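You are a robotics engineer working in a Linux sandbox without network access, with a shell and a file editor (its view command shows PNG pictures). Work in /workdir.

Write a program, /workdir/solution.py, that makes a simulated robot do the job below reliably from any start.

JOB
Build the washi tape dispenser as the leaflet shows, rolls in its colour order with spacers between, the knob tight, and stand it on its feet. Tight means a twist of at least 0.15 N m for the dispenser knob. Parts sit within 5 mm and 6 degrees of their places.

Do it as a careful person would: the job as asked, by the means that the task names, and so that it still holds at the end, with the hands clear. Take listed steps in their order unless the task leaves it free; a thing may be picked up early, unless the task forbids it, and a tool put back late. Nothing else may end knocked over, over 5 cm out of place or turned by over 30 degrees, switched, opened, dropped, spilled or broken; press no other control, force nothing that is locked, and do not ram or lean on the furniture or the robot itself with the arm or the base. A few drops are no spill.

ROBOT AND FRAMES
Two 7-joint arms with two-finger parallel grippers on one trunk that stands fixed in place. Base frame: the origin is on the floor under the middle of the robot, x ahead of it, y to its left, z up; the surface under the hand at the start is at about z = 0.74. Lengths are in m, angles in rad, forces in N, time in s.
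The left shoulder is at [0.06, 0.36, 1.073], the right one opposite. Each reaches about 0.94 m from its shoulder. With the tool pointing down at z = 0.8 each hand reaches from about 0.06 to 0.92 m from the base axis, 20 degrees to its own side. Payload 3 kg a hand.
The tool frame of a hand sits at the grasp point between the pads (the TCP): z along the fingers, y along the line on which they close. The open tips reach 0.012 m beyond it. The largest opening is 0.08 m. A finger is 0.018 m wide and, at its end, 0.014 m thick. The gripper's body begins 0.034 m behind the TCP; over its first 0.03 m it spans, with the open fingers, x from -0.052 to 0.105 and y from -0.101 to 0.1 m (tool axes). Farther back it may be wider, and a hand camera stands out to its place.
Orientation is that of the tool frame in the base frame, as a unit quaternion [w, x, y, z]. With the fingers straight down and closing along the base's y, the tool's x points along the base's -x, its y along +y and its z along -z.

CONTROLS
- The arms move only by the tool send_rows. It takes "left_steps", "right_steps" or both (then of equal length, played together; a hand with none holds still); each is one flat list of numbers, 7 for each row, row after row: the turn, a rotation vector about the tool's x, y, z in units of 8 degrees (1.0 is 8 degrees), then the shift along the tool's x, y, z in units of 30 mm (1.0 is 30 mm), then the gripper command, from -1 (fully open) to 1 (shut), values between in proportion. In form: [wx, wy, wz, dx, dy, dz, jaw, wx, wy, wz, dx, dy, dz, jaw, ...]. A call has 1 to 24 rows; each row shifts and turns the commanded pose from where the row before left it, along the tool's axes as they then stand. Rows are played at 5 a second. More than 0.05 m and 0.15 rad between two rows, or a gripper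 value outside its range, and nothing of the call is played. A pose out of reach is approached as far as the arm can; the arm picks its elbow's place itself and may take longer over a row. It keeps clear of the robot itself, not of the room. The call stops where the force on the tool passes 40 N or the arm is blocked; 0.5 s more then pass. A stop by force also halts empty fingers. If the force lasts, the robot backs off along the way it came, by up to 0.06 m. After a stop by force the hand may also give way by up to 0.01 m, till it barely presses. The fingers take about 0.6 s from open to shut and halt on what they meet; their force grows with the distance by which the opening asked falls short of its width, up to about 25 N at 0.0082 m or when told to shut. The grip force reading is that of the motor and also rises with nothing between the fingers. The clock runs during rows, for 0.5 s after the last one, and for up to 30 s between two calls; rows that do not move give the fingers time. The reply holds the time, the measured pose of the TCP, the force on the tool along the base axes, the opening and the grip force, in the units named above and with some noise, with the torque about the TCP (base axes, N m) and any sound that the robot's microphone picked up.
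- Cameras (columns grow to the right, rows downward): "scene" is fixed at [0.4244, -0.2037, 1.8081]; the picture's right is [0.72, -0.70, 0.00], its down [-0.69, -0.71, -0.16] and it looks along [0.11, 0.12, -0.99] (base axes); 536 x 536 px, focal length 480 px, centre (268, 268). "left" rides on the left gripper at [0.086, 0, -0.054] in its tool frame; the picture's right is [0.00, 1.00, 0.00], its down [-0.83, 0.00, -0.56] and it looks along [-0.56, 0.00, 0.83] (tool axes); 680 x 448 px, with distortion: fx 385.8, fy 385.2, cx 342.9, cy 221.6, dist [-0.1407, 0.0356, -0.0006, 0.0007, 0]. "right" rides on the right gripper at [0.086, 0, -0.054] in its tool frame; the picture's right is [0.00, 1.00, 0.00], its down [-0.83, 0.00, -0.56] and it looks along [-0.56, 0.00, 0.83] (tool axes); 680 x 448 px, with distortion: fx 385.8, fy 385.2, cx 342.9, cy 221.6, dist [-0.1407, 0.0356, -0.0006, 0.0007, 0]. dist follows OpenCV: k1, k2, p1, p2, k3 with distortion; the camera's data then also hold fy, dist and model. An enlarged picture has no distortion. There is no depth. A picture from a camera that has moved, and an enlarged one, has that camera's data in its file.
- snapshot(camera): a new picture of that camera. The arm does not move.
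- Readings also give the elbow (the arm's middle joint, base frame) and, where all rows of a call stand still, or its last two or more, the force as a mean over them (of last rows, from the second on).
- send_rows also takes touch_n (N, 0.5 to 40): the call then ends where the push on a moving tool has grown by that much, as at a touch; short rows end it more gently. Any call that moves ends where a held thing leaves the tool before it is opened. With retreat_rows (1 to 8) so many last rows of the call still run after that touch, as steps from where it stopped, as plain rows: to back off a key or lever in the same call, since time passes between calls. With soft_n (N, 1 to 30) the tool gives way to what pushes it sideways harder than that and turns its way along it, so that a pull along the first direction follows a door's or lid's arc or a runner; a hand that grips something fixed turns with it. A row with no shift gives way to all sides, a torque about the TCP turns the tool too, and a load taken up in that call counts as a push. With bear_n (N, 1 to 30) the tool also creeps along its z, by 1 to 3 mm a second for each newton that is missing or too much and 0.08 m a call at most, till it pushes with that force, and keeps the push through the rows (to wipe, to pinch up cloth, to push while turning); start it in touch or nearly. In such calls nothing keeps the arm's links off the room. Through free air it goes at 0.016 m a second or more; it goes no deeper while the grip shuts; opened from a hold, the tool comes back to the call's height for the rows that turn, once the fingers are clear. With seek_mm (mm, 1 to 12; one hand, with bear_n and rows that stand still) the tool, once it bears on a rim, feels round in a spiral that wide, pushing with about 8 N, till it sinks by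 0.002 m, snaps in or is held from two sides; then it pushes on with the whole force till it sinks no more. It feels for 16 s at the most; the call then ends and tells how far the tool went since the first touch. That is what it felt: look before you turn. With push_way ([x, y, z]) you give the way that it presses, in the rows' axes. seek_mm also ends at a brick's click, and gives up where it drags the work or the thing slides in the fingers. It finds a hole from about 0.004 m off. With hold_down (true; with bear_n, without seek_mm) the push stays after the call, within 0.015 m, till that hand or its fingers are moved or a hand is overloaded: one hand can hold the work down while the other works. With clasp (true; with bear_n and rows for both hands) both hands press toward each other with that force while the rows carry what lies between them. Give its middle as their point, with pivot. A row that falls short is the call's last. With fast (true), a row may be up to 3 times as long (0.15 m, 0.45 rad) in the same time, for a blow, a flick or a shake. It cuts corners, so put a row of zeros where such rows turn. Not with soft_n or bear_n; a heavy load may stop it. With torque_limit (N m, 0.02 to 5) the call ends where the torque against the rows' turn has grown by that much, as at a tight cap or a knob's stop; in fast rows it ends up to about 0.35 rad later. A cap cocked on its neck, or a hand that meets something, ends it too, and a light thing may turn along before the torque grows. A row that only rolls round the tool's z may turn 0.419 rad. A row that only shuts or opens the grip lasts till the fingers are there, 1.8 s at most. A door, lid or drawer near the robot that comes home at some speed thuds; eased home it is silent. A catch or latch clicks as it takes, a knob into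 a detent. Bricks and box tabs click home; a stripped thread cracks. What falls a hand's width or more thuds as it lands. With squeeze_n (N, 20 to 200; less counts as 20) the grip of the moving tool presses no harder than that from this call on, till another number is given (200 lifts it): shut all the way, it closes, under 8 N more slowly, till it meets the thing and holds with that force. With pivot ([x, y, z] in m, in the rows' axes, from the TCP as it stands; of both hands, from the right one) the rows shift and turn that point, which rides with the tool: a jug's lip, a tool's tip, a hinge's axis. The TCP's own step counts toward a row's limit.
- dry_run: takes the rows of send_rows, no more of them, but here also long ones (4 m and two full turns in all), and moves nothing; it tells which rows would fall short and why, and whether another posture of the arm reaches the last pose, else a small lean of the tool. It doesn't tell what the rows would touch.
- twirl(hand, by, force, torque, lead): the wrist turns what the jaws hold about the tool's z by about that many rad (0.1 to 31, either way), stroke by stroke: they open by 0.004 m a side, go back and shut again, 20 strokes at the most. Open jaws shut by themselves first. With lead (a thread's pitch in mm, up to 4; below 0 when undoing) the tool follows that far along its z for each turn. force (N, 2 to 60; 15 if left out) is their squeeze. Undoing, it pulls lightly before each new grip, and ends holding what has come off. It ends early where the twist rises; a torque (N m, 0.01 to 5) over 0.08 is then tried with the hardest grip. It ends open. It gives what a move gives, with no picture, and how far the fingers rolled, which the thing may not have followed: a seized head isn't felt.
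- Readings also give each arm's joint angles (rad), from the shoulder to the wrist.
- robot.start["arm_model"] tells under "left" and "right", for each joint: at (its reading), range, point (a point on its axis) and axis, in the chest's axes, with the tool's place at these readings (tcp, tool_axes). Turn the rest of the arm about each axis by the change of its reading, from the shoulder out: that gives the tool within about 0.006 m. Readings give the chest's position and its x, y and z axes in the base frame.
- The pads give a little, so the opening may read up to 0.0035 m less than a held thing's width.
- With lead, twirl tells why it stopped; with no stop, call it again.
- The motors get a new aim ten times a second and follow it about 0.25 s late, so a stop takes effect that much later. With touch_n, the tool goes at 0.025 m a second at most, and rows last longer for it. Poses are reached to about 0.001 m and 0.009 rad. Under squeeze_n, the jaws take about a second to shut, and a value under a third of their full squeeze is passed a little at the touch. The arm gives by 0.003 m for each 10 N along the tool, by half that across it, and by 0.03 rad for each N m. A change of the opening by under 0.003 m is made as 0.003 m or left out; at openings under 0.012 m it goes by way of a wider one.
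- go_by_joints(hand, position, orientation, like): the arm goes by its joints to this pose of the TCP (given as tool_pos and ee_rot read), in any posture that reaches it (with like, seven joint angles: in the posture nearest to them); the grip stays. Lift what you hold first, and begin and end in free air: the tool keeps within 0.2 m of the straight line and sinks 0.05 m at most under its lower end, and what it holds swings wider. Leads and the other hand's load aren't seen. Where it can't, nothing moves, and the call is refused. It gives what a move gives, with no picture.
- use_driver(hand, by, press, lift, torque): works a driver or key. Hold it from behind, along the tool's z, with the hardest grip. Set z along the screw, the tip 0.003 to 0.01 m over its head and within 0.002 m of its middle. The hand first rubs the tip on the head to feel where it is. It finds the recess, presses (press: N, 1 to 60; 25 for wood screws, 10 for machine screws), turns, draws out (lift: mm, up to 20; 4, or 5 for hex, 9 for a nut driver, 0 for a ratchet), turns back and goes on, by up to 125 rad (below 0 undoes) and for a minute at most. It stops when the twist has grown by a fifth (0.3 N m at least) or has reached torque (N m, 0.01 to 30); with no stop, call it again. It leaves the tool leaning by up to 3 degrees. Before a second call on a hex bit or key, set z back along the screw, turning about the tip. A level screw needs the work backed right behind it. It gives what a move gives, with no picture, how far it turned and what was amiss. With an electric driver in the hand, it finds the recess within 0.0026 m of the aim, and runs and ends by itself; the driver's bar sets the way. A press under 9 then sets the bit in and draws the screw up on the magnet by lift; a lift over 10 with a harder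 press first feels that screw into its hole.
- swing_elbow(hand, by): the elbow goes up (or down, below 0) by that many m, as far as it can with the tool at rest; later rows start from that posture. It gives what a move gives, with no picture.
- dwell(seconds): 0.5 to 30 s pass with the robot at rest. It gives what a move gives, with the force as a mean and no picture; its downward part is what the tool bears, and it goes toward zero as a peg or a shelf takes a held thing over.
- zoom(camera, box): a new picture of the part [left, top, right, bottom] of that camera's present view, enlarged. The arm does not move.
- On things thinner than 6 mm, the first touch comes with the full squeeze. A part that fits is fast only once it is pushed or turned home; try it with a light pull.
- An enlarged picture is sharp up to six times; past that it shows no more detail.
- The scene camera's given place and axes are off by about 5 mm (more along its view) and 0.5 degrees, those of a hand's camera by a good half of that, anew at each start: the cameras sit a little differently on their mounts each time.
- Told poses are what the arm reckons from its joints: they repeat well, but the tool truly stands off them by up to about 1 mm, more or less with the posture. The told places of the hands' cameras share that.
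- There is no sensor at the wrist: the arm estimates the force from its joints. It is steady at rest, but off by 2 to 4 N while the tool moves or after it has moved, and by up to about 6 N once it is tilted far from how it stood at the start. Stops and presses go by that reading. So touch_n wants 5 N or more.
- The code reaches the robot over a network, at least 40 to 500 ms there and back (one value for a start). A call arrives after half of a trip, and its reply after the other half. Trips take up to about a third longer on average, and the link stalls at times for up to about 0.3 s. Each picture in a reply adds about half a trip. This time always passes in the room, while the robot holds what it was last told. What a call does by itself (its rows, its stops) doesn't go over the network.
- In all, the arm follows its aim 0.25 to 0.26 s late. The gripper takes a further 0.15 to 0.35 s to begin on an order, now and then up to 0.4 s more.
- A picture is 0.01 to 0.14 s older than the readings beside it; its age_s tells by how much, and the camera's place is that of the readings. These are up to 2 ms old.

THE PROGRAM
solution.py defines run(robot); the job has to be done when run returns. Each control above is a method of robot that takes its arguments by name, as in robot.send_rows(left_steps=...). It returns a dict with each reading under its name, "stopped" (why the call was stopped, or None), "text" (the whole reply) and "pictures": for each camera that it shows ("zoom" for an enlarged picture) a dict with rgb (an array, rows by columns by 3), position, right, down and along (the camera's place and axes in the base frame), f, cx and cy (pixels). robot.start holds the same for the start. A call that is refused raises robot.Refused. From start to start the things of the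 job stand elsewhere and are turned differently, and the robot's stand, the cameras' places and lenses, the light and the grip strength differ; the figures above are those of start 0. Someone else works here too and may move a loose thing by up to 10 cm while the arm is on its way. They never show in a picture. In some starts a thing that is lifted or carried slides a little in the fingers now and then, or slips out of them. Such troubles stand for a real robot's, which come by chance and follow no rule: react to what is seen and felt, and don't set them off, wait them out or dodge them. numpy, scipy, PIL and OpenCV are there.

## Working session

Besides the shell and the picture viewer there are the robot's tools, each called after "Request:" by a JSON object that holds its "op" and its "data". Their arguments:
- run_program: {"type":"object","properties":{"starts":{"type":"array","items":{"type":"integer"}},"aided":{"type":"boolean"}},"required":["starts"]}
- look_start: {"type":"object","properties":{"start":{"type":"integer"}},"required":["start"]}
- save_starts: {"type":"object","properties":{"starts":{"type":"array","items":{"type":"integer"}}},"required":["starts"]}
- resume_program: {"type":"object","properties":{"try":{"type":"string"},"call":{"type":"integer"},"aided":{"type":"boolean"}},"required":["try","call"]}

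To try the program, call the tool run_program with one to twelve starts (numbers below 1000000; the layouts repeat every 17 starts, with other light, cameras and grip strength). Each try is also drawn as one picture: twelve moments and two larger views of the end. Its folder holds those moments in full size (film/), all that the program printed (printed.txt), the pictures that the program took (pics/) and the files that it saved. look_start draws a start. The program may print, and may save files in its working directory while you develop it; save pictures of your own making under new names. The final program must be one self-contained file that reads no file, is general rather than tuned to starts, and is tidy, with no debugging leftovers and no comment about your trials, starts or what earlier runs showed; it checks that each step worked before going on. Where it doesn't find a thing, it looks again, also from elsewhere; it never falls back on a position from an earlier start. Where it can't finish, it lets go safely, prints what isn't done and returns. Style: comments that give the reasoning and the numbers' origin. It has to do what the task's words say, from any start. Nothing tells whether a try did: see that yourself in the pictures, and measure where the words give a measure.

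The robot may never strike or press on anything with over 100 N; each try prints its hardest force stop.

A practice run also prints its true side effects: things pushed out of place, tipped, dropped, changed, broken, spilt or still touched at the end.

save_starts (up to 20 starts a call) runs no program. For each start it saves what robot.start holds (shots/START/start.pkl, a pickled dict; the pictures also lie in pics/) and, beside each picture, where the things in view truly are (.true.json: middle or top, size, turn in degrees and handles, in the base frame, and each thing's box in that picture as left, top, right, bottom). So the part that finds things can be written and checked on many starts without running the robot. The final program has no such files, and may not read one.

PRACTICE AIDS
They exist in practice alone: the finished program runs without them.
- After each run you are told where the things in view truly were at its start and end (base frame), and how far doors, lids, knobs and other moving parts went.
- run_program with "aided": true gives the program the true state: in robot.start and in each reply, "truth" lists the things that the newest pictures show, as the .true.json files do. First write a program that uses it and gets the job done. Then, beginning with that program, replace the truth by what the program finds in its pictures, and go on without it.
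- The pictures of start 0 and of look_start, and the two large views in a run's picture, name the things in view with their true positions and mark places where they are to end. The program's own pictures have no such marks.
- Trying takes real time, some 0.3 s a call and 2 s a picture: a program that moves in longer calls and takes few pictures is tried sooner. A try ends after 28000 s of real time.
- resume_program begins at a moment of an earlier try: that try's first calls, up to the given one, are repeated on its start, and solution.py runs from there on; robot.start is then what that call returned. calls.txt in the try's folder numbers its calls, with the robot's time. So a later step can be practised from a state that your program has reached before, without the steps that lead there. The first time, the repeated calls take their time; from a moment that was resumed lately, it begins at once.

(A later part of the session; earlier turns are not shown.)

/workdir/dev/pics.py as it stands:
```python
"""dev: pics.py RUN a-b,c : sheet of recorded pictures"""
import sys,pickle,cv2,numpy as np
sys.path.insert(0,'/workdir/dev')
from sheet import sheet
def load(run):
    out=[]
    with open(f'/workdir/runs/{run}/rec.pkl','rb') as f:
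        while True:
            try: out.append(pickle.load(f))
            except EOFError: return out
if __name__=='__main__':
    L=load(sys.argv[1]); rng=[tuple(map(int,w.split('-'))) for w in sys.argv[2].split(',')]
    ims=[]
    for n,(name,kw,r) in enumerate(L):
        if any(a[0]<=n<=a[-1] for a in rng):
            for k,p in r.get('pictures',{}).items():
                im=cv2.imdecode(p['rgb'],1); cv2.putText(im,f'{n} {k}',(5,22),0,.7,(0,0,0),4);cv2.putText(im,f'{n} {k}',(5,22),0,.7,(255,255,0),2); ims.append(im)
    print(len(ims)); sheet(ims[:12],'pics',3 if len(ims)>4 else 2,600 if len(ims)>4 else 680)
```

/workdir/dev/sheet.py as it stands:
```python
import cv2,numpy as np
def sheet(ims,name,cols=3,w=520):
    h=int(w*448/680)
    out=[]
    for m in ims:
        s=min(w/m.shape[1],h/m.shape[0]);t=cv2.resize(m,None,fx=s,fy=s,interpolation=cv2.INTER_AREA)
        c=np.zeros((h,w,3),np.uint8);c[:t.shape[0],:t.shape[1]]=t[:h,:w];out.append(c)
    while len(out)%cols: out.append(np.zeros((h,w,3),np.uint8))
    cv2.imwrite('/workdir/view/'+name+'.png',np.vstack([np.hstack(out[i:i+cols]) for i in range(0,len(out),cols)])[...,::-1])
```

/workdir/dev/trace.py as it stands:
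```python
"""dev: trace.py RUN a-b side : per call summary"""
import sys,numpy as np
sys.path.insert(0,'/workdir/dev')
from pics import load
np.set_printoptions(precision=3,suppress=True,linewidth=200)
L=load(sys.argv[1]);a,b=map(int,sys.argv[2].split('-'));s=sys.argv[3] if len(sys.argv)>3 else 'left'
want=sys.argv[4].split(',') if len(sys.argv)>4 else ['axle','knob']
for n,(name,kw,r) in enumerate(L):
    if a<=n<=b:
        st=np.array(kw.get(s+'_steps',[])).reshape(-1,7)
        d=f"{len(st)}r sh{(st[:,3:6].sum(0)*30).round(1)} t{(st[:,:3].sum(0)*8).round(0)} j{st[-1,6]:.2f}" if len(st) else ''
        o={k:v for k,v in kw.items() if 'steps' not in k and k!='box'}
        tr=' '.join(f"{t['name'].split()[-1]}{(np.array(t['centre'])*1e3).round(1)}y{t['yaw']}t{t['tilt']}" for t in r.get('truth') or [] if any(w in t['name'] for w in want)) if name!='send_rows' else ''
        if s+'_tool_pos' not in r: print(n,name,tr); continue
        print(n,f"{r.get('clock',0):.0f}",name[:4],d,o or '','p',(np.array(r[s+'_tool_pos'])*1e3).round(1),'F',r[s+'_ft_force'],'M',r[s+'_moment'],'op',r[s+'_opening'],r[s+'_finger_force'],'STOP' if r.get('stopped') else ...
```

```bash
cd /workdir && cat > dev/log.sh <<'E'
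#!/bin/bash
# log.sh RUN from to : dev log between two call numbers
awk -v a=$2 -v b=$3 '/^\[/{split(substr($1,2),x," ");n=x[1]+0} n>=a && n<=b' /workdir/runs/$1/log.txt | sed 's/ w=[0-9]*//; s/dispenser //' | cut -c1-${4:-170}
E
chmod +x dev/log.sh; dev/log.sh 014_start1 290 350 | grep -v "fit stroke"; python dev/trace.py 014_start1 305-316 left knob | cut -c1-220; echo; dev/log.sh 014_start12 325 395| grep -v "fit stroke"
```

```text
[294 t=536] stroke (10, 4.886921905584122) False q7 -3.499 [584.8 106.1 740. ] yaw -4.9 tilt 0.0 true knob d=[-0.2  0.1  2. ] yaw 93.0 tilt 0
[296 t=542] close left True 0.0287 F 1.1
[301 t=550] stroke (10, 4.886921905584122) True q7 -3.499 [584.9 107.  740. ] yaw -81.9 tilt 0.0 true knob d=[-0.1  0.   3. ] yaw 172.0 tilt 0
[303 t=554] close left True 0.029 F -0.5
[308 t=563] stroke (26, 0.7853981633974483) True q7 -3.503 [583.7 107.1 740. ] yaw -109.6 tilt 0.0 true knob d=[0.7 0.1 3. ] yaw 131.0 tilt 0
   ! 309 ['left hand out of reach, approached as far as the arm can: row 6 (row 6: joint 7 at its end (1 is at the shoulder); short by 0.001 m and 0.122 rad)']
   ! 310 ['left hand out of reach, approached as far as the arm can: row 1 (row 1: joint 7 at its end (1 is at the shoulder); short by 0.001 m and 0.122 rad)']
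   ! 311 ['left hand out of reach, approached as far as the arm can: row 1 (row 1: joint 7 at its end (1 is at the shoulder); short by 0.001 m and 0.122 rad)']
      fit see_axle q=0.99 c=0.97 moved [-0.1 -0.3 -0.2]
[312 t=567] see_axle True [583.7 106.9 740. ] yaw -109.8 tilt 0.0 true axle d=[ 0.  -0.7  0. ] yaw 161.0 tilt 0
   ! 314 ["stopped in row 5 (left hand): the force on the tool changed by as much as was asked; the commanded pose now lies on the row's line, as far along as the tool go
stand the on its feet: the fingers missed the axle
   ! 317 ['left hand out of reach, approached as far as the arm can: row 1 (row 1: joint 2, 7 at its end (1 is at the shoulder); short by 0.001 m and 0.122 rad)']
      fit see_axle q=0.98 c=0.97 moved [-0.2 -0.3 -0.3]
[318 t=575] see_axle True [583.5 106.5 740. ] yaw -109.8 tilt 0.0 true axle d=[-0.1 -1.   0. ] yaw 161.0 tilt 0
[321 t=581] close left True 0.029 F 0.8
   ! 326 ['left hand out of reach, approached as far as the arm can: row 8 (row 8: joint 7 at its end (1 is at the shoulder); short by 0.001 m and 0.07 rad)']
      fit see_axle q=0.00 c=0.57 moved [-10.7  -1.3  -0. ]
[327 t=594] see_axle False [579.2 109.7 740. ] yaw 159.7 tilt 0.0 true spacer disc d=[22.6 -0.7  7. ] yaw -28.0 tilt 0
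   ! 329 ['left hand out of reach, approached as far as the arm can: row 2 (row 2: joint 7 at its end (1 is at the shoulder); short by 0.012 m and 0.122 rad)']
stand the on its feet: the axle has moved
   ! 331 ['left hand out of reach, approached as far as the arm can: row 1 (row 1: joint 7 at its end (1 is at the shoulder); short by 0.025 m and 0.0 rad)']
   ! 332 ['left hand out of reach, approached as far as the arm can: row 1 (row 1: joint 7 at its end (1 is at the shoulder); short by 0.008 m and 0.122 rad)']
      fit see_axle q=0.93 c=0.88 moved [-0.6 -0.3  0. ]
[333 t=610] see_axle True [569.3 108.2 740. ] yaw -1.3 tilt 0.0 true axle d=[ 0.7 -0.5  0. ] yaw -90.0 tilt 0
[336 t=617] close left False 0.0 F 2.5
stand the on its feet: the fingers missed the axle
   ! 340 ['left hand out of reach, approached as far as the arm can: row 1 (row 1: joint 7 at its end (1 is at the shoulder); short by 0.007 m and 0.122 rad)']
      fit see_axle q=0.93 c=0.86 moved [-0.2 -0.1  0.5]
[341 t=622] see_axle True [569.  108.1 740. ] yaw -1.2 tilt 0.0 true axle d=[ 0.5 -0.6  0. ] yaw -90.0 tilt 0
[344 t=629] close left False 0.0 F 1.4
stand the on its feet: the fingers missed the axle
Stopped: the fingers missed the axle. Not done: stand the on its feet.
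   ! 349 ['left hand out of reach, approached as far as the arm can: row 9 (row 9: joint 2, 7 at its end (1 is at the shoulder); short by 0.03 m and 0.087 rad)']
end wall 13:29:22
305 559 send 12r sh[0. 0. 0.] t[ 0.  0. 45.] j1.00  p [586.2 106.  878.7] F [-0.5, -1.5, 21.8] M [0.08, -0.08, 0.24] op 0.029 35.7  
306 560 send 1r sh[ -0.   -0.  -14.3] t[0. 0. 0.] j1.00  p [584.9 107.1 883.5] F [0.0, -0.9, 0.3] M [0.04, 0.08, 0.01] op 0.029 36.4  
307 563 send 1r sh[0. 0. 0.] t[0. 0. 0.] j-0.05  p [584.9 107.  883.5] F [-1.0, -1.6, -0.3] M [0.18, -0.05, 0.03] op 0.042 0.1  
308 snapshot knob[583. 107. 874.]y131.0t0
309 565 send 24r sh[  2.2  -5.7 -55.8] t[ -0.   0. 144.] j-0.05  p [585.6 106.8 931.3] F [-0.6, -1.8, 1.2] M [0.07, 0.0, -0.07] op 0.042 0.1  
310 566 send 4r sh[-1.5 -0.7 -1.7] t[ 0.  0. 29.] j-0.05  p [585.6 106.6 931.3] F [-0.6, -1.7, 1.3] M [0.06, -0.02, -0.07] op 0.042 0.0  
311 567 send 22r sh[ 0.6 -6.5 -9.2] t[ -0.  -0. 161.] j-0.05  p [585.6 106.6 931.3] F [-0.7, -1.8, 1.3] M [0.07, -0.03, -0.07] op 0.042 0.1  
312 snapshot knob[583. 107. 874.]y131.0t0
313 570 send 2r sh[ 9.7 -0.1 34. ] t[ 0.  0. -0.] j-0.25  p [584.1  96.9 897.3] F [-1.7, -2.3, 0.9] M [0.19, -0.07, -0.01] op 0.05 0.0  
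314 572 send 5r sh[-0.  -0.  23.5] t[-0.  0. -0.] j-0.25 {'touch_n': 10.0} p [583.9  96.6 878.4] F [-0.9, -2.2, 1.1] M [0.17, -0.05, -0.08] op 0.05 0.1 STOP 
315 573 send 2r sh[  0.    0.  -47.5] t[0. 0. 0.] j-0.25  p [583.9  97.  925.8] F [-0.4, -2.1, 0.6] M [0.18, 0.01, -0.21] op 0.05 0.0  
316 574 send 1r sh[-10.  -0. -10.] t[0. 0. 0.] j-0.25  p [585.8 107.3 936. ] F [0.5, -2.1, 0.3] M [0.28, 0.07, -0.14] op 0.05 0.0  

[326 t=522] stroke (10, 4.886921905584122) True q7 -3.494 [619.8 -62.2 740. ] yaw 173.8 tilt 0.0 true knob d=[-2.2 -0.2  3. ] yaw 77.0 tilt 0
[328 t=525] close left True 0.029 F 1.0
[333 t=532] stroke (26, 0.7853981633974483) True q7 -3.496 [619.6 -61.4 740. ] yaw 146.7 tilt 0.0 true knob d=[-1.4 -0.4  3. ] yaw 35.0 tilt 0
   ! 334 ['left hand out of reach, approached as far as the arm can: row 6 (row 6: joint 7 at its end (1 is at the shoulder); short by 0.015 m and 0.087 rad)']
   ! 335 ['left hand out of reach, approached as far as the arm can: row 1 (row 1: joint 7 at its end (1 is at the shoulder); short by 0.02 m and 0.122 rad)']
   ! 336 ['left hand out of reach, approached as far as the arm can: row 5 (row 5: joint 7 at its end (1 is at the shoulder); short by 0.032 m and 0.087 rad)']
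   ! 337 ['left hand out of reach, approached as far as the arm can: row 1 (row 1: joint 7 at its end (1 is at the shoulder); short by 0.015 m and 0.122 rad)']
      fit see_axle q=0.94 c=0.94 moved [ 0.5 -2.4 -0.1]
[338 t=537] see_axle True [620.1 -63.8 740. ] yaw 147.3 tilt 0.0 true axle d=[-1.3 -2.9 -0. ] yaw 57.0 tilt 0
   ! 339 ['left hand out of reach, approached as far as the arm can: row 1 (row 1: joint 7 at its end (1 is at the shoulder); short by 0.005 m and 0.0 rad)']
[341 t=543] close left False 0.0 F 1.5
stand the on its feet: the fingers missed the axle
   ! 343 ['left hand out of reach, approached as far as the arm can: row 2 (row 2: joint 7 at its end (1 is at the shoulder); short by 0.003 m and 0.0 rad)']
   ! 344 ['left hand out of reach, approached as far as the arm can: row 3 (row 3: joint 7 at its end (1 is at the shoulder); short by 0.02 m and 0.052 rad)']
   ! 345 ['left hand out of reach, approached as far as the arm can: row 1 (row 1: joint 7 at its end (1 is at the shoulder); short by 0.018 m and 0.122 rad)']
   ! 346 ['left hand out of reach, approached as far as the arm can: row 3 (row 3: joint 7 at its end (1 is at the shoulder); short by 0.011 m and 0.035 rad)']
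   ! 347 ['left hand out of reach, approached as far as the arm can: row 1 (row 1: joint 7 at its end (1 is at the shoulder); short by 0.019 m and 0.105 rad)']
      fit see_axle q=0.00 c=0.93 moved [ 1.7 -0.2  0. ]
[348 t=551] see_axle False [620.1 -63.8 740. ] yaw 147.3 tilt 0.0 true axle d=[-1.3 -2.9 -0. ] yaw 57.0 tilt 0
   ! 349 ['left hand out of reach, approached as far as the arm can: row 1 (row 1: joint 7 at its end (1 is at the shoulder); short by 0.01 m and 0.122 rad)']
   ! 350 ['left hand out of reach, approached as far as the arm can: row 1 (row 1: joint 7 at its end (1 is at the shoulder); short by 0.012 m and 0.122 rad)']
   ! 352 ['left hand out of reach, approached as far as the arm can: row 1 (row 1: joint 7 at its end (1 is at the shoulder); short by 0.028 m and 0.035 rad)']
   ! 353 ['left hand out of reach, approached as far as the arm can: row 1 (row 1: joint 7 at its end (1 is at the shoulder); short by 0.016 m and 0.122 rad)']
   ! 356 ['left hand out of reach, approached as far as the arm can: row 9 (row 9: joint 2, 7 at its end (1 is at the shoulder); short by 0.005 m and 0.035 rad)']
stand the on its feet: the axle has moved
   ! 361 ['left hand out of reach, approached as far as the arm can: row 1 (row 1: joint 2, 7 at its end (1 is at the shoulder); short by 0.017 m and 0.122 rad)']
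   ! 362 ['left hand out of reach, approached as far as the arm can: row 9 (row 9: joint 7 at its end (1 is at the shoulder); short by 0.012 m and 0.035 rad)']
   ! 363 ['left hand out of reach, approached as far as the arm can: row 2 (row 2: joint 7 at its end (1 is at the shoulder); short by 0.008 m and 0.052 rad)']
      fit see_axle q=0.00 c=0.89 moved [ 1.4 -0.6  0. ]
[364 t=602] see_axle False [621.8 -61.5 740. ] yaw 147.2 tilt 0.0 true axle d=[ 0.4 -0.6 -0. ] yaw 57.0 tilt 0
   ! 365 ['left hand out of reach, approached as far as the arm can: row 1 (row 1: joint 7 at its end (1 is at the shoulder); short by 0.009 m and 0.122 rad)']
   ! 366 ['left hand out of reach, approached as far as the arm can: row 1 (row 1: joint 7 at its end (1 is at the shoulder); short by 0.011 m and 0.122 rad)']
   ! 368 ['left hand out of reach, approached as far as the arm can: row 1 (row 1: joint 7 at its end (1 is at the shoulder); short by 0.027 m and 0.035 rad)']
   ! 369 ['left hand out of reach, approached as far as the arm can: row 1 (row 1: joint 7 at its end (1 is at the shoulder); short by 0.014 m and 0.105 rad)']
   ! 372 ['left hand out of reach, approached as far as the arm can: row 10 (row 10: joint 7 at its end (1 is at the shoulder); short by 0.013 m and 0.087 rad)']
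stand the on its feet: the axle has moved
   ! 377 ['left hand out of reach, approached as far as the arm can: row 1 (row 1: joint 2, 7 at its end (1 is at the shoulder); short by 0.017 m and 0.122 rad)']
   ! 378 ['left hand out of reach, approached as far as the arm can: row 9 (row 9: joint 7 at its end (1 is at the shoulder); short by 0.031 m and 0.087 rad)']
   ! 379 ['left hand out of reach, approached as far as the arm can: row 2 (row 2: joint 7 at its end (1 is at the shoulder); short by 0.02 m and 0.122 rad)']
      fit see_axle q=0.00 c=0.91 moved [-0.7 -1.  -0.1]
[380 t=656] see_axle False [621.6 -61.2 740. ] yaw 147.2 tilt 0.0 true axle d=[ 0.2 -0.2 -0. ] yaw 57.0 tilt 0
   ! 381 ['left hand out of reach, approached as far as the arm can: row 1 (row 1: joint 7 at its end (1 is at the shoulder); short by 0.009 m and 0.122 rad)']
   ! 382 ['left hand out of reach, approached as far as the arm can: row 1 (row 1: joint 7 at its end (1 is at the shoulder); short by 0.011 m and 0.122 rad)']
   ! 384 ['left hand out of reach, approached as far as the arm can: row 1 (row 1: joint 7 at its end (1 is at the shoulder); short by 0.027 m and 0.035 rad)']
   ! 385 ['left hand out of reach, approached as far as the arm can: row 1 (row 1: joint 7 at its end (1 is at the shoulder); short by 0.014 m and 0.105 rad)']
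   ! 388 ['left hand out of reach, approached as far as the arm can: row 10 (row 10: joint 2, 7 at its end (1 is at the shoulder); short by 0.013 m and 0.087 rad)']
stand the on its feet: the axle has moved
Stopped: the axle has moved. Not done: stand the on its feet.
   ! 392 ['left hand out of reach, approached as far as the arm can: row 1 (row 1: joint 2, 7 at its end (1 is at the shoulder); short by 0.017 m and 0.122 rad)']
end wall 13:34:03
```

```bash
cd /workdir && dev/log.sh 014_start7 318 345 | grep -v "fit stroke"; python dev/trace.py 014_start7 326-342 left knob,axle,rail | cut -c1-250; python dev/pics.py 014_start7 326-345
```

```text
[320 t=498] close left True 0.0294 F 1.3
      fit see_axle q=0.68 c=0.70 moved [ 0.1 -0.6 -0.1]
[325 t=504] see_axle True [677.2  -7.5 740. ] yaw -5.5 tilt 0.0 true axle d=[-0.5  4.7  0. ] yaw -79.0 tilt 0
      fit see_axle q=0.76 c=0.80 moved [-0.1 -0.3 -0.1]
[327 t=506] see_axle True [677.   -7.9 740. ] yaw -5.5 tilt 0.0 true axle d=[-0.6  4.3 -0. ] yaw -79.0 tilt 0
[330 t=515] close left True 0.0287 F 3.4
   ! 331 ['stopped in row 24 (left hand): the held thing left the tool; the commanded pose is now the measured one']
      fit is_standing q=0.46 c=0.64 moved [ 9.7 23.  -3.1]
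      fit is_standing q=0.00 c=0.54 moved [10.7 22.8  1.7]
      fit is_standing q=0.51 c=0.65 moved [ 7.3 22.6 -0.3]
[341 t=537] is_standing False
Stopped: the axle was not found standing. Not done: stand the on its feet.
end wall 13:32:40
326 506 send 4r sh[-0.   3.8  0.1] t[  0.   0. -25.] j-0.25  p [687.5  -8.2 941.3] F [-0.1, -0.5, -0.6] M [-0.08, -0.01, -0.01] op 0.0502 0.1  
327 snapshot axle[665. -13. 808.]y-79.0t0 rail[634. -19. 803.]y-63.0t6 knob[678.  -9. 876.]y-79.0t0
328 512 send 19r sh[54.  14.5  2.4] t[ 41. -40.  83.] j-0.25  p [679.8  23.2 909.1] F [-4.0, -0.3, 2.3] M [0.11, -0.25, 0.49] op 0.0502 0.1  
329 514 send 8r sh[ 0.   0.1 39.8] t[-0.  0. -0.] j-0.25 {'touch_n': 10.0} p [676.8  -8.3 884.2] F [-3.6, -1.3, 3.3] M [0.4, -0.16, 0.46] op 0.0502 0.0  
330 515 send 1r sh[0. 0. 0.] t[0. 0. 0.] j1.00 {'squeeze_n': 200} p [677.3  -8.  884.4] F [-3.4, -1.0, 3.4] M [0.39, -0.14, 0.5] op 0.0287 20.6  
331 521 send 24r sh[-92.1 -70.  163.8] t[ 6. 90. 49.] j1.00  p [607.8 -45.2 771.6] F [1.9, -2.7, -2.3] M [0.24, 0.04, 0.28] op 0.0 14.5 STOP 
332 522 send 1r sh[0. 0. 0.] t[0. 0. 0.] j-0.25  p [607.9 -45.6 771.7] F [2.8, -3.3, -1.2] M [0.31, 0.09, 0.29] op 0.0502 0.1  
333 523 send 2r sh[ -0.  -0. -50.] t[0. 0. 0.] j-0.25  p [581.1 -59.9 810.6] F [3.7, -1.5, -1.1] M [0.15, 0.21, 0.07] op 0.0502 0.0  
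334 524 send 4r sh[ 73.8  -0.2 -94.9] t[0. 0. 0.] j-0.25  p [581.1 -60.1 930.9] F [1.8, -1.5, -0.8] M [0.04, 0.03, -0.07] op 0.0502 0.2  
335 529 send 21r sh[259.5  99.9 116.1] t[  49.  -14. -142.] j-0.25  p [646.  342.5 951.4] F [0.0, -2.1, 1.0] M [0.18, -0.13, -0.04] op 0.0502 0.1  
336 532 send   p [645.7 342.2 951.2] F [-0.3, -2.3, 0.6] M [0.13, -0.09, -0.09] op 0.0502 0.1  
337 snapshot axle[678.  24. 773.]y-162.0t86 rail[674.   7. 746.]y157.0t90 knob[616.  -8. 780.]y-82.0t86
338 534 send   p [645.9 342.3 951. ] F [-0.4, -1.6, -0.7] M [-0.05, -0.05, 0.03] op 0.0502 0.0  
339 snapshot axle[678.  24. 773.]y-162.0t86 rail[674.   7. 746.]y157.0t90 knob[616.  -8. 780.]y-82.0t86
340 537 send   p [645.9 342.6 951.4] F [1.2, -0.6, -0.1] M [-0.01, 0.04, 0.06] op 0.0502 0.2  
341 snapshot axle[678.  24. 773.]y-162.0t86 rail[674.   7. 746.]y157.0t90 knob[616.  -8. 780.]y-82.0t86
342 540 send   p [646.  342.4 951.2] F [0.0, -1.2, 0.1] M [0.04, -0.01, 0.03] op 0.0502 0.0  
6
```

View /workdir/view/pics.png

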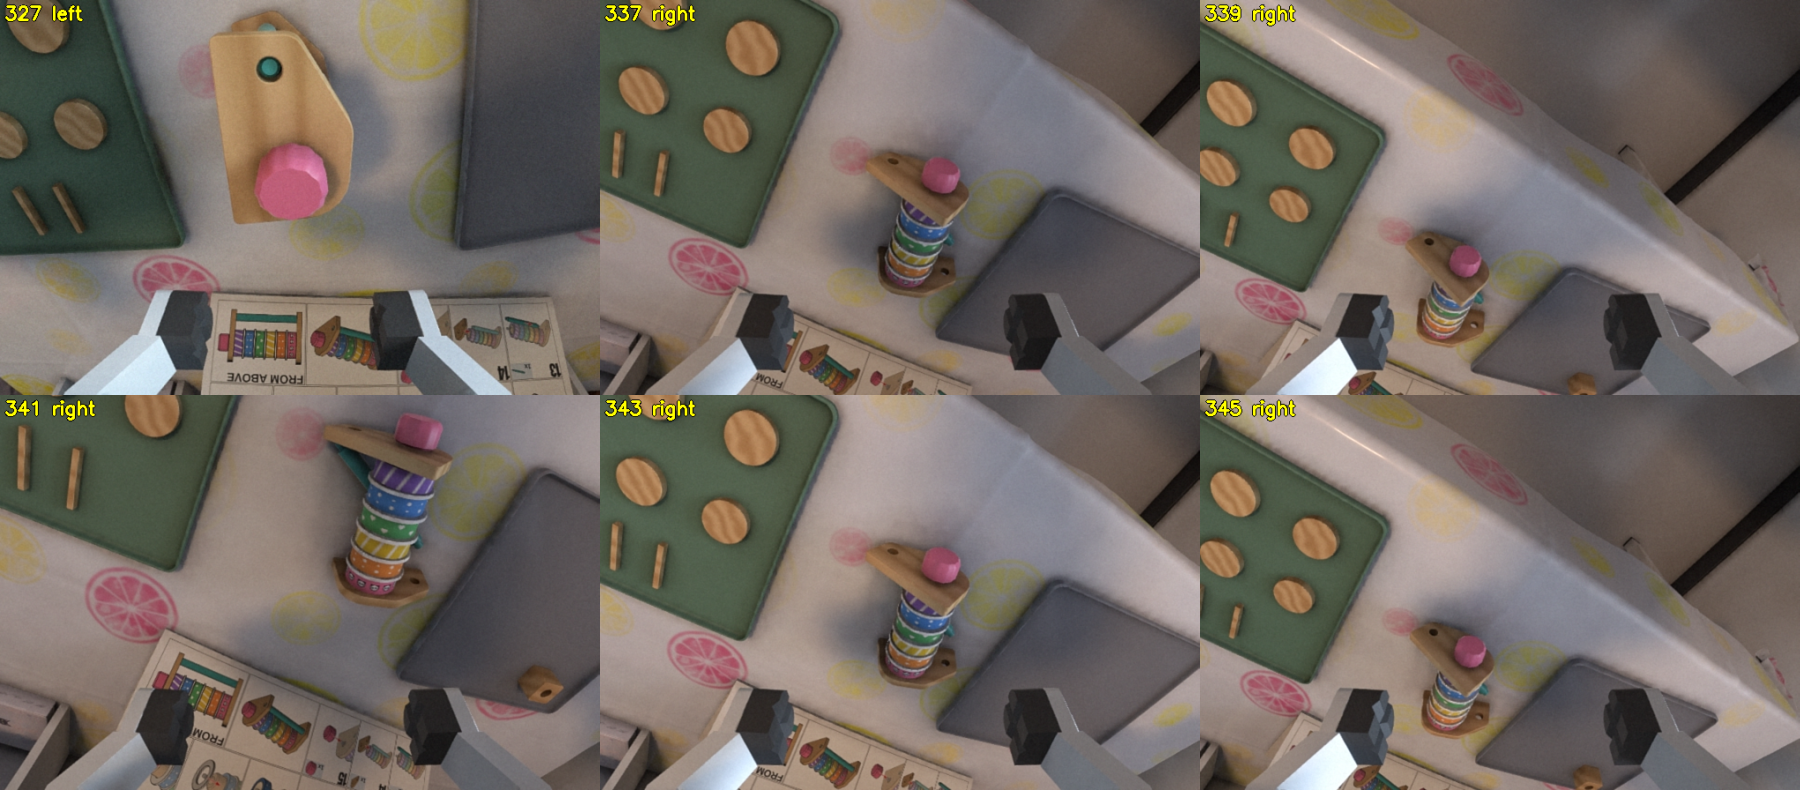

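```bash
cd /workdir; wc -l src/*.py; cat mk.sh; cat src/a_geometry.py; cat src/b_shapes.py
```

```text
  115 src/a_geometry.py
  194 src/b_shapes.py
  286 src/c_vision.py
  218 src/d_arm.py
  726 src/e_job.py
   90 src/z_dev.py
 1629 total
#!/bin/bash
# mk.sh final | mk.sh [try call]
cd /workdir
if [ "$1" = final ]; then cat src/[a-y]_*.py > solution.py
else cat src/[a-z]_*.py > solution.py; [ -n "$1" ] && echo "REPLAY = ('$1', $2)" >> solution.py; fi
python -c "import ast;ast.parse(open('solution.py').read())" && wc -l solution.py
"""Builds the washi tape dispenser axle up, tightens its knob and stands it on its feet.

Every part is found by fitting its known outline to the pictures of the hand cameras. Before a
part goes on, both the part in the fingers and its seat are measured with the same camera, so
that slides in the grip, moved things and most of the arm's own error drop out.
"""
import copy
import itertools

import cv2
import numpy as np
from scipy.optimize import least_squares
from scipy.spatial.transform import Rotation

MM = 0.001
DEG = np.pi / 180
UP = np.array([0.0, 0.0, 1.0])
TABLE = 0.74  # each arm measures the real height and shifts its own frame to match this


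class Failure(Exception):
    """A step cannot be completed."""


# ---------------------------------------------------------------------------------- geometry

def frame(position=(0, 0, 0), rotation=np.eye(3)):
    pose = np.eye(4)
    pose[:3, :3], pose[:3, 3] = rotation, position
    return pose


def rotation_by(vector):
    return Rotation.from_rotvec(np.asarray(vector, float)).as_matrix()


def rotation_vector(rotation):
    return Rotation.from_matrix(rotation).as_rotvec()


def inverse(pose):
    return frame(-pose[:3, :3].T @ pose[:3, 3], pose[:3, :3].T)


def apply(pose, points):
    return np.asarray(points) @ pose[:3, :3].T + pose[:3, 3]


def nudge(six):
    """The pose for a shift (first three numbers) and a rotation vector (last three)."""
    return frame(six[:3], rotation_by(six[3:]))


def upright(position, yaw=0.0):
    return frame(position, rotation_by(UP * yaw))


def standing(pose):
    """The pose on the table under this one."""
    return upright([*pose[:2, 3], TABLE], bearing(pose[:3, 0]))


def raised(pose, height):
    return frame(UP * height) @ pose


def turned(pose, point, vector):
    """The pose after a turn by a rotation vector about a point, both in the base frame."""
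    return frame(point, rotation_by(vector)) @ frame(-np.asarray(point)) @ pose


def level(angle):
    return np.array([np.cos(angle), np.sin(angle), 0.0])


def bearing(vector):
    return np.arctan2(vector[1], vector[0])


def wrap(angle):
    return (angle + np.pi) % (2 * np.pi) - np.pi


def span(a, b):
    """Distance on the table between two points."""
    return np.hypot(a[0] - b[0], a[1] - b[1])


def turn_onto(a, b):
    """The shortest rotation vector that takes the unit vector a to b."""
    axis = np.cross(a, b)
    sine = np.linalg.norm(axis)
    return axis / max(sine, 1e-9) * np.arctan2(sine, a @ b)


def discrepancy(a, b):
    """How far two poses differ (m); a turn counts by what it does at 0.1 m."""
    return (np.linalg.norm(a[:3, 3] - b[:3, 3])
            + 0.1 * np.linalg.norm(rotation_vector(a[:3, :3].T @ b[:3, :3])))


def tilt_of(pose):
    return np.arccos(np.clip(pose[2, 2], -1, 1))


def pointing_down(heading, lean=0.0, roll=0.0):
    """Tool axes with the camera looking toward the heading; lean swings the tips that way."""
    return (rotation_by(UP * heading) @ rotation_by([0, -lean, 0]) @ rotation_by([roll, 0, 0])
            @ np.diag([-1.0, 1.0, -1.0]))


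def heading_of(tool):
    return bearing(tool[:3, 1]) - np.pi / 2


# ------------------------------------------------------------------------------------ shapes

def circle(radius, centre=(0, 0)):
    """Points (m) and outward normals of a circle given in mm."""
    angles = np.linspace(0, 2 * np.pi, int(np.clip(3 * radius, 14, 56)), endpoint=False)
    normals = np.column_stack([np.cos(angles), np.sin(angles), 0 * angles])
    return (radius * normals + [*centre, 0]) * MM, normals


def polygon(corners):
    """Points (m) and outward normals along an outline given anticlockwise in mm."""
    corners = np.column_stack([corners, np.zeros(len(corners))])
    points, normals = [], []
    for a, b in zip(corners, np.roll(corners, -1, axis=0)):
        length = np.linalg.norm(b - a)
        clear = min(0.3, 4 / length)  # the real corners are rounded
        for share in np.linspace(clear, 1 - clear, int(np.clip(length / 3, 2, 40))):
            points.append((a + share * (b - a)) * MM)
            normals.append(np.cross(b - a, UP) / length)
    return np.array(points), np.array(normals)


class Solid:
    """A convex prism along z, in mm: round for a radius, else with the given corners.

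    A chamfer is a prism of its smaller radius; only the rim at its free end is a real edge.
    Faint holes have the same colour on both sides of their rim.
    """

    def __init__(self, outline, low, high, colour=None, holes=(), faint=(), chamfer=None):
        self.radius = outline * MM if np.isscalar(outline) else None
        self.centre = np.zeros(3)
        self.rim, self.normals = circle(outline) if self.radius else polygon(outline)
        self.low, self.high, self.colour, self.chamfer = low * MM, high * MM, colour, chamfer
        self.holes, self.sure_holes = [circle(*hole) for hole in (*holes, *faint)], len(holes)
        sides = np.unique(self.normals.round(6), axis=0, return_index=True)[1]
        self.planes = np.vstack([self.normals[sides], UP, -UP])
        self.limits = np.r_[(self.rim * self.normals).sum(1)[sides], self.high, -self.low]

    def shifted(self, offset):
        other, flat = copy.copy(self), offset * [1, 1, 0]
        other.centre, other.rim = self.centre + flat, self.rim + flat
        other.low, other.high = self.low + offset[2], self.high + offset[2]
        other.holes = [(points + flat, normals) for points, normals in self.holes]
        other.limits = self.limits + self.planes @ offset
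        return other

    def hides(self, points, eye, margin):
        """Which points' lines of sight pass through this solid, grown by the margin."""
        rate = (eye - points) @ self.planes.T + 1e-12
        crossing = (self.limits + margin - points @ self.planes.T) / rate
        return np.where(rate < 0, crossing, 0).max(1) < np.where(rate > 0, crossing, 1).min(1)

    def caps(self, eye):
        """The height of each end and whether its face is turned to the eye."""
        caps = {"low": (self.low, eye[2] < self.low), "high": (self.high, eye[2] > self.high)}
        return [caps[self.chamfer]] if self.chamfer else caps.values()

    def edges(self, eye, creases):
        """Yields the edges that the eye sees: points, directions and the way out of the solid.
        A crease, between an end and a wall that are both in sight, shows only in some light."""
        across = ((eye - self.rim) * self.normals).sum(1)
        # The wall has to look 8 mrad (3 pixels) high, or its two edges run together.
        distinct = (self.high - self.low) * across > 0.008 * np.sum((eye - UP * self.high) ** 2)
        for height, open_to_view in self.caps(eye):
            keep = ((across > 0) != open_to_view) | ((across > 0) & bool(self.chamfer))
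            keep |= distinct & open_to_view & creases
            yield self.rim[keep] + UP * height, np.cross(UP, self.normals[keep]), self.normals[keep]
            if open_to_view:
                for points, normals in self.holes[:None if creases else self.sure_holes]:
                    yield points + UP * height, np.cross(UP, normals), -normals
        if self.radius and not self.chamfer:
            count = int(np.clip((self.high - self.low) / (2 * MM), 1, 40))
            axis = self.centre + UP * np.linspace(self.low, self.high, count + 2)[1:-1, None]
            opening = np.arccos(self.radius / max(span(eye, self.centre), self.radius))
            for side in (-opening, opening):
                outward = np.tile(level(bearing(eye - self.centre) + side), (count, 1))
                yield axis + self.radius * outward, np.tile(UP, (count, 1)), outward

    def paint(self, eye):
        """Points that show the colour: near the rim of an open end and on the facing wall."""
        wall = self.rim[self.normals @ level(bearing(eye - self.centre)) > 0.7][::2]
        face = 0.88 * self.rim[::2] + 0.12 * self.centre
        count = int(np.clip((self.high - self.low) / (7 * MM), 0, 8))
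        points = [wall + UP * z for z in np.linspace(self.low, self.high, count + 2)[1:-1]]
        points += [face + UP * z for z, open_to_view in self.caps(eye) if open_to_view]
        return np.vstack(points + [wall[:0]])


class Shape:
    """A rigid thing. Its solids are fitted to pictures; its covers only hide them.

    middle is the point (mm) about which searches turn it. core holds points round that middle
    which show its colour whichever way the thing is turned on the table.
    """

    def __init__(self, solids, covers=(), middle=(0, 0, 0), core=None):
        self.solids, self.covers = list(solids), list(covers)
        self.middle, self.core = np.array(middle) * MM, core
        colours = {solid.colour for solid in self.solids} - {None}
        self.colour = colours.pop() if len(colours) == 1 else None
        self.coaxial = [solid for solid in self.solids if solid.radius and not solid.centre.any()]
        self.round = self.coaxial == self.solids
        self.cloud = np.vstack([solid.rim + UP * height for solid in self.solids
                                for height in np.linspace(solid.low, solid.high, 4)])

    def unhidden(self, points, eye):
        return ~(hidden(points, eye, self.solids, -0.4 * MM) | hidden(points, eye, self.covers, MM))

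    def edges(self, pose, eye, sure):
        """The edges in sight; if sure, only those that part one colour from another."""
        eye, pieces = apply(inverse(pose), eye), []
        for solid in self.solids:
            alike = [other for other in self.solids
                     if sure and other is not solid and other.colour == solid.colour]
            for piece in solid.edges(eye, creases=not sure):
                backed = hidden(piece[0], 2 * piece[0] - eye, alike, -0.4 * MM)
                pieces.append([part[~backed] for part in piece])
        points, *vectors = (np.vstack(part) for part in zip(*pieces))
        keep = self.unhidden(points, eye)
        return apply(pose, points[keep]), *(vector[keep] @ pose[:3, :3].T for vector in vectors)

    def paint(self, pose, eye):
        """The colours in sight, each with the points that should show it."""
        eye = apply(inverse(pose), eye)
        for colour in {solid.colour for solid in self.solids} - {None}:
            points = np.vstack([s.paint(eye) for s in self.solids if s.colour == colour])
            yield colour, apply(pose, points[self.unhidden(points, eye)])

    def behind(self, covers):
        return Shape(self.solids, self.covers + covers, self.middle / MM, self.core)


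def shifted(solids, offset):
    return [solid.shifted(offset) for solid in solids]


def hidden(points, eye, solids, margin):
    """Which points lie behind any of the solids."""
    result = np.zeros(len(points), bool)
    for solid in solids:
        result |= solid.hides(points, eye, margin)
    return result


def ring_core(radius, height):
    return circle(radius)[0][::4] + UP * height * MM


def rod_core(low, high):
    return np.linspace(low, high, 8)[:, None] * UP * MM


# All sizes are in mm and were measured on the parts in calibrated pictures. A part's frame has
# its origin under its own axis. On both plates x points away from the rail, y away from the foot.
PLATE = [(-57, -30), (32, -30), (28, 6.2), (26.5, 12.2), (23.2, 17.9), (18.2, 22.4),
         (12.2, 25.1), (6.1, 26), (-20, 26), (-57, 2)]
FOOT = 30 * MM  # from the axle to the plates' flat edge
RAIL_HOLE = (-44, -8)
BASE = Solid(PLATE, 0.4, 8.6, "wood", holes=[(5, RAIL_HOLE)])  # 9 thick, with eased edges
COLUMN = Solid(14.45, 9, 114, "wood")
AXLE_TOP = [Solid(12.45, 114, 116, "wood", chamfer="high"),
            Solid(6, 116, 123.4, "wood"), Solid(4.85, 123.4, 124.9, "wood", chamfer="high"),
            Solid(3, 124.9, 134.6), Solid(2, 134.6, 135.8, chamfer="high")]
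AXLE_HEIGHT = 136 * MM
AXLE = Shape([COLUMN, BASE, *AXLE_TOP], core=rod_core(25, 105))
# The leaflet's order, from the base plate up.
COLOUR_ORDER = ("pink", "orange", "yellow", "green", "blue", "purple")
# The two circles on a roll's face are the edges of its white core.
ROLLS = {colour: Shape([Solid(22.05, 0, 15, colour, holes=[(16.65,)], faint=[(15.2,)])],
                       middle=(0, 0, 7.5), core=ring_core(19, 15)) for colour in COLOUR_ORDER}
SPACER = Shape([Solid(25, 0, 3, "white", holes=[(15.15,)])],
               middle=(0, 0, 1.5), core=ring_core(20, 3))
RAIL = Shape([Solid(6.5, 8, 115, "teal"),
              Solid(4.2, 1.2, 8, "teal"), Solid(3, 0, 1.2, "teal", chamfer="low"),
              Solid(4.2, 115, 121.8, "teal"), Solid(3, 121.8, 123, "teal", chamfer="high")],
             middle=(0, 0, 61.5), core=rod_core(50, 105))
SIDE = Shape([Solid(PLATE, 0.3, 8.8, "wood", holes=[(6.75,), (5, RAIL_HOLE)])],
             middle=(-10, -2, 4.5), core=ring_core(21, 9) + [-10 * MM, -2 * MM, 0])
KNOB = Shape([Solid(14.55, 1.7, 15.5, "pink"), Solid(12.2, 15.5, 18.3, "pink", chamfer="high")],
             middle=(0, 0, 9), core=np.vstack([ring_core(5, 18), ring_core(11, 18)]))
TRAY_HALF, TRAY_FLOOR, PEDESTAL = 135 * MM, 4 * MM, 12 * MM
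TRAY = Shape([Solid([(-135, -135), (135, -135), (135, 135), (-135, 135)], 0, 12)])
TRAY_RIM = Shape([Solid([(-h, -h), (h, -h), (h, h), (-h, h)], 0, 12) for h in (124, 129, 134)])
# The rail's block and the spacers' pedestals, with heights from the table.
STANDS = {RAIL: Shape([Solid(19, 0, 35)]), SPACER: Shape([Solid(20, 0, 12)])}
RAIL_IN_BLOCK = RAIL.behind(shifted(STANDS[RAIL].solids, -8 * MM * UP))

# Hue and its half width in degrees, then the least and greatest saturation, after white balance.
COLOURS = {"pink": (340, 18, 0.25, 1), "orange": (24, 11, 0.5, 1), "yellow": (48, 11, 0.42, 1),
           "green": (135, 27, 0.27, 1), "blue": (213, 17, 0.3, 1), "purple": (272, 24, 0.2, 1),
           "teal": (179, 17, 0.3, 1), "wood": (31, 14, 0.22, 0.72), "white": (0, 180, 0, 0.2)}
```

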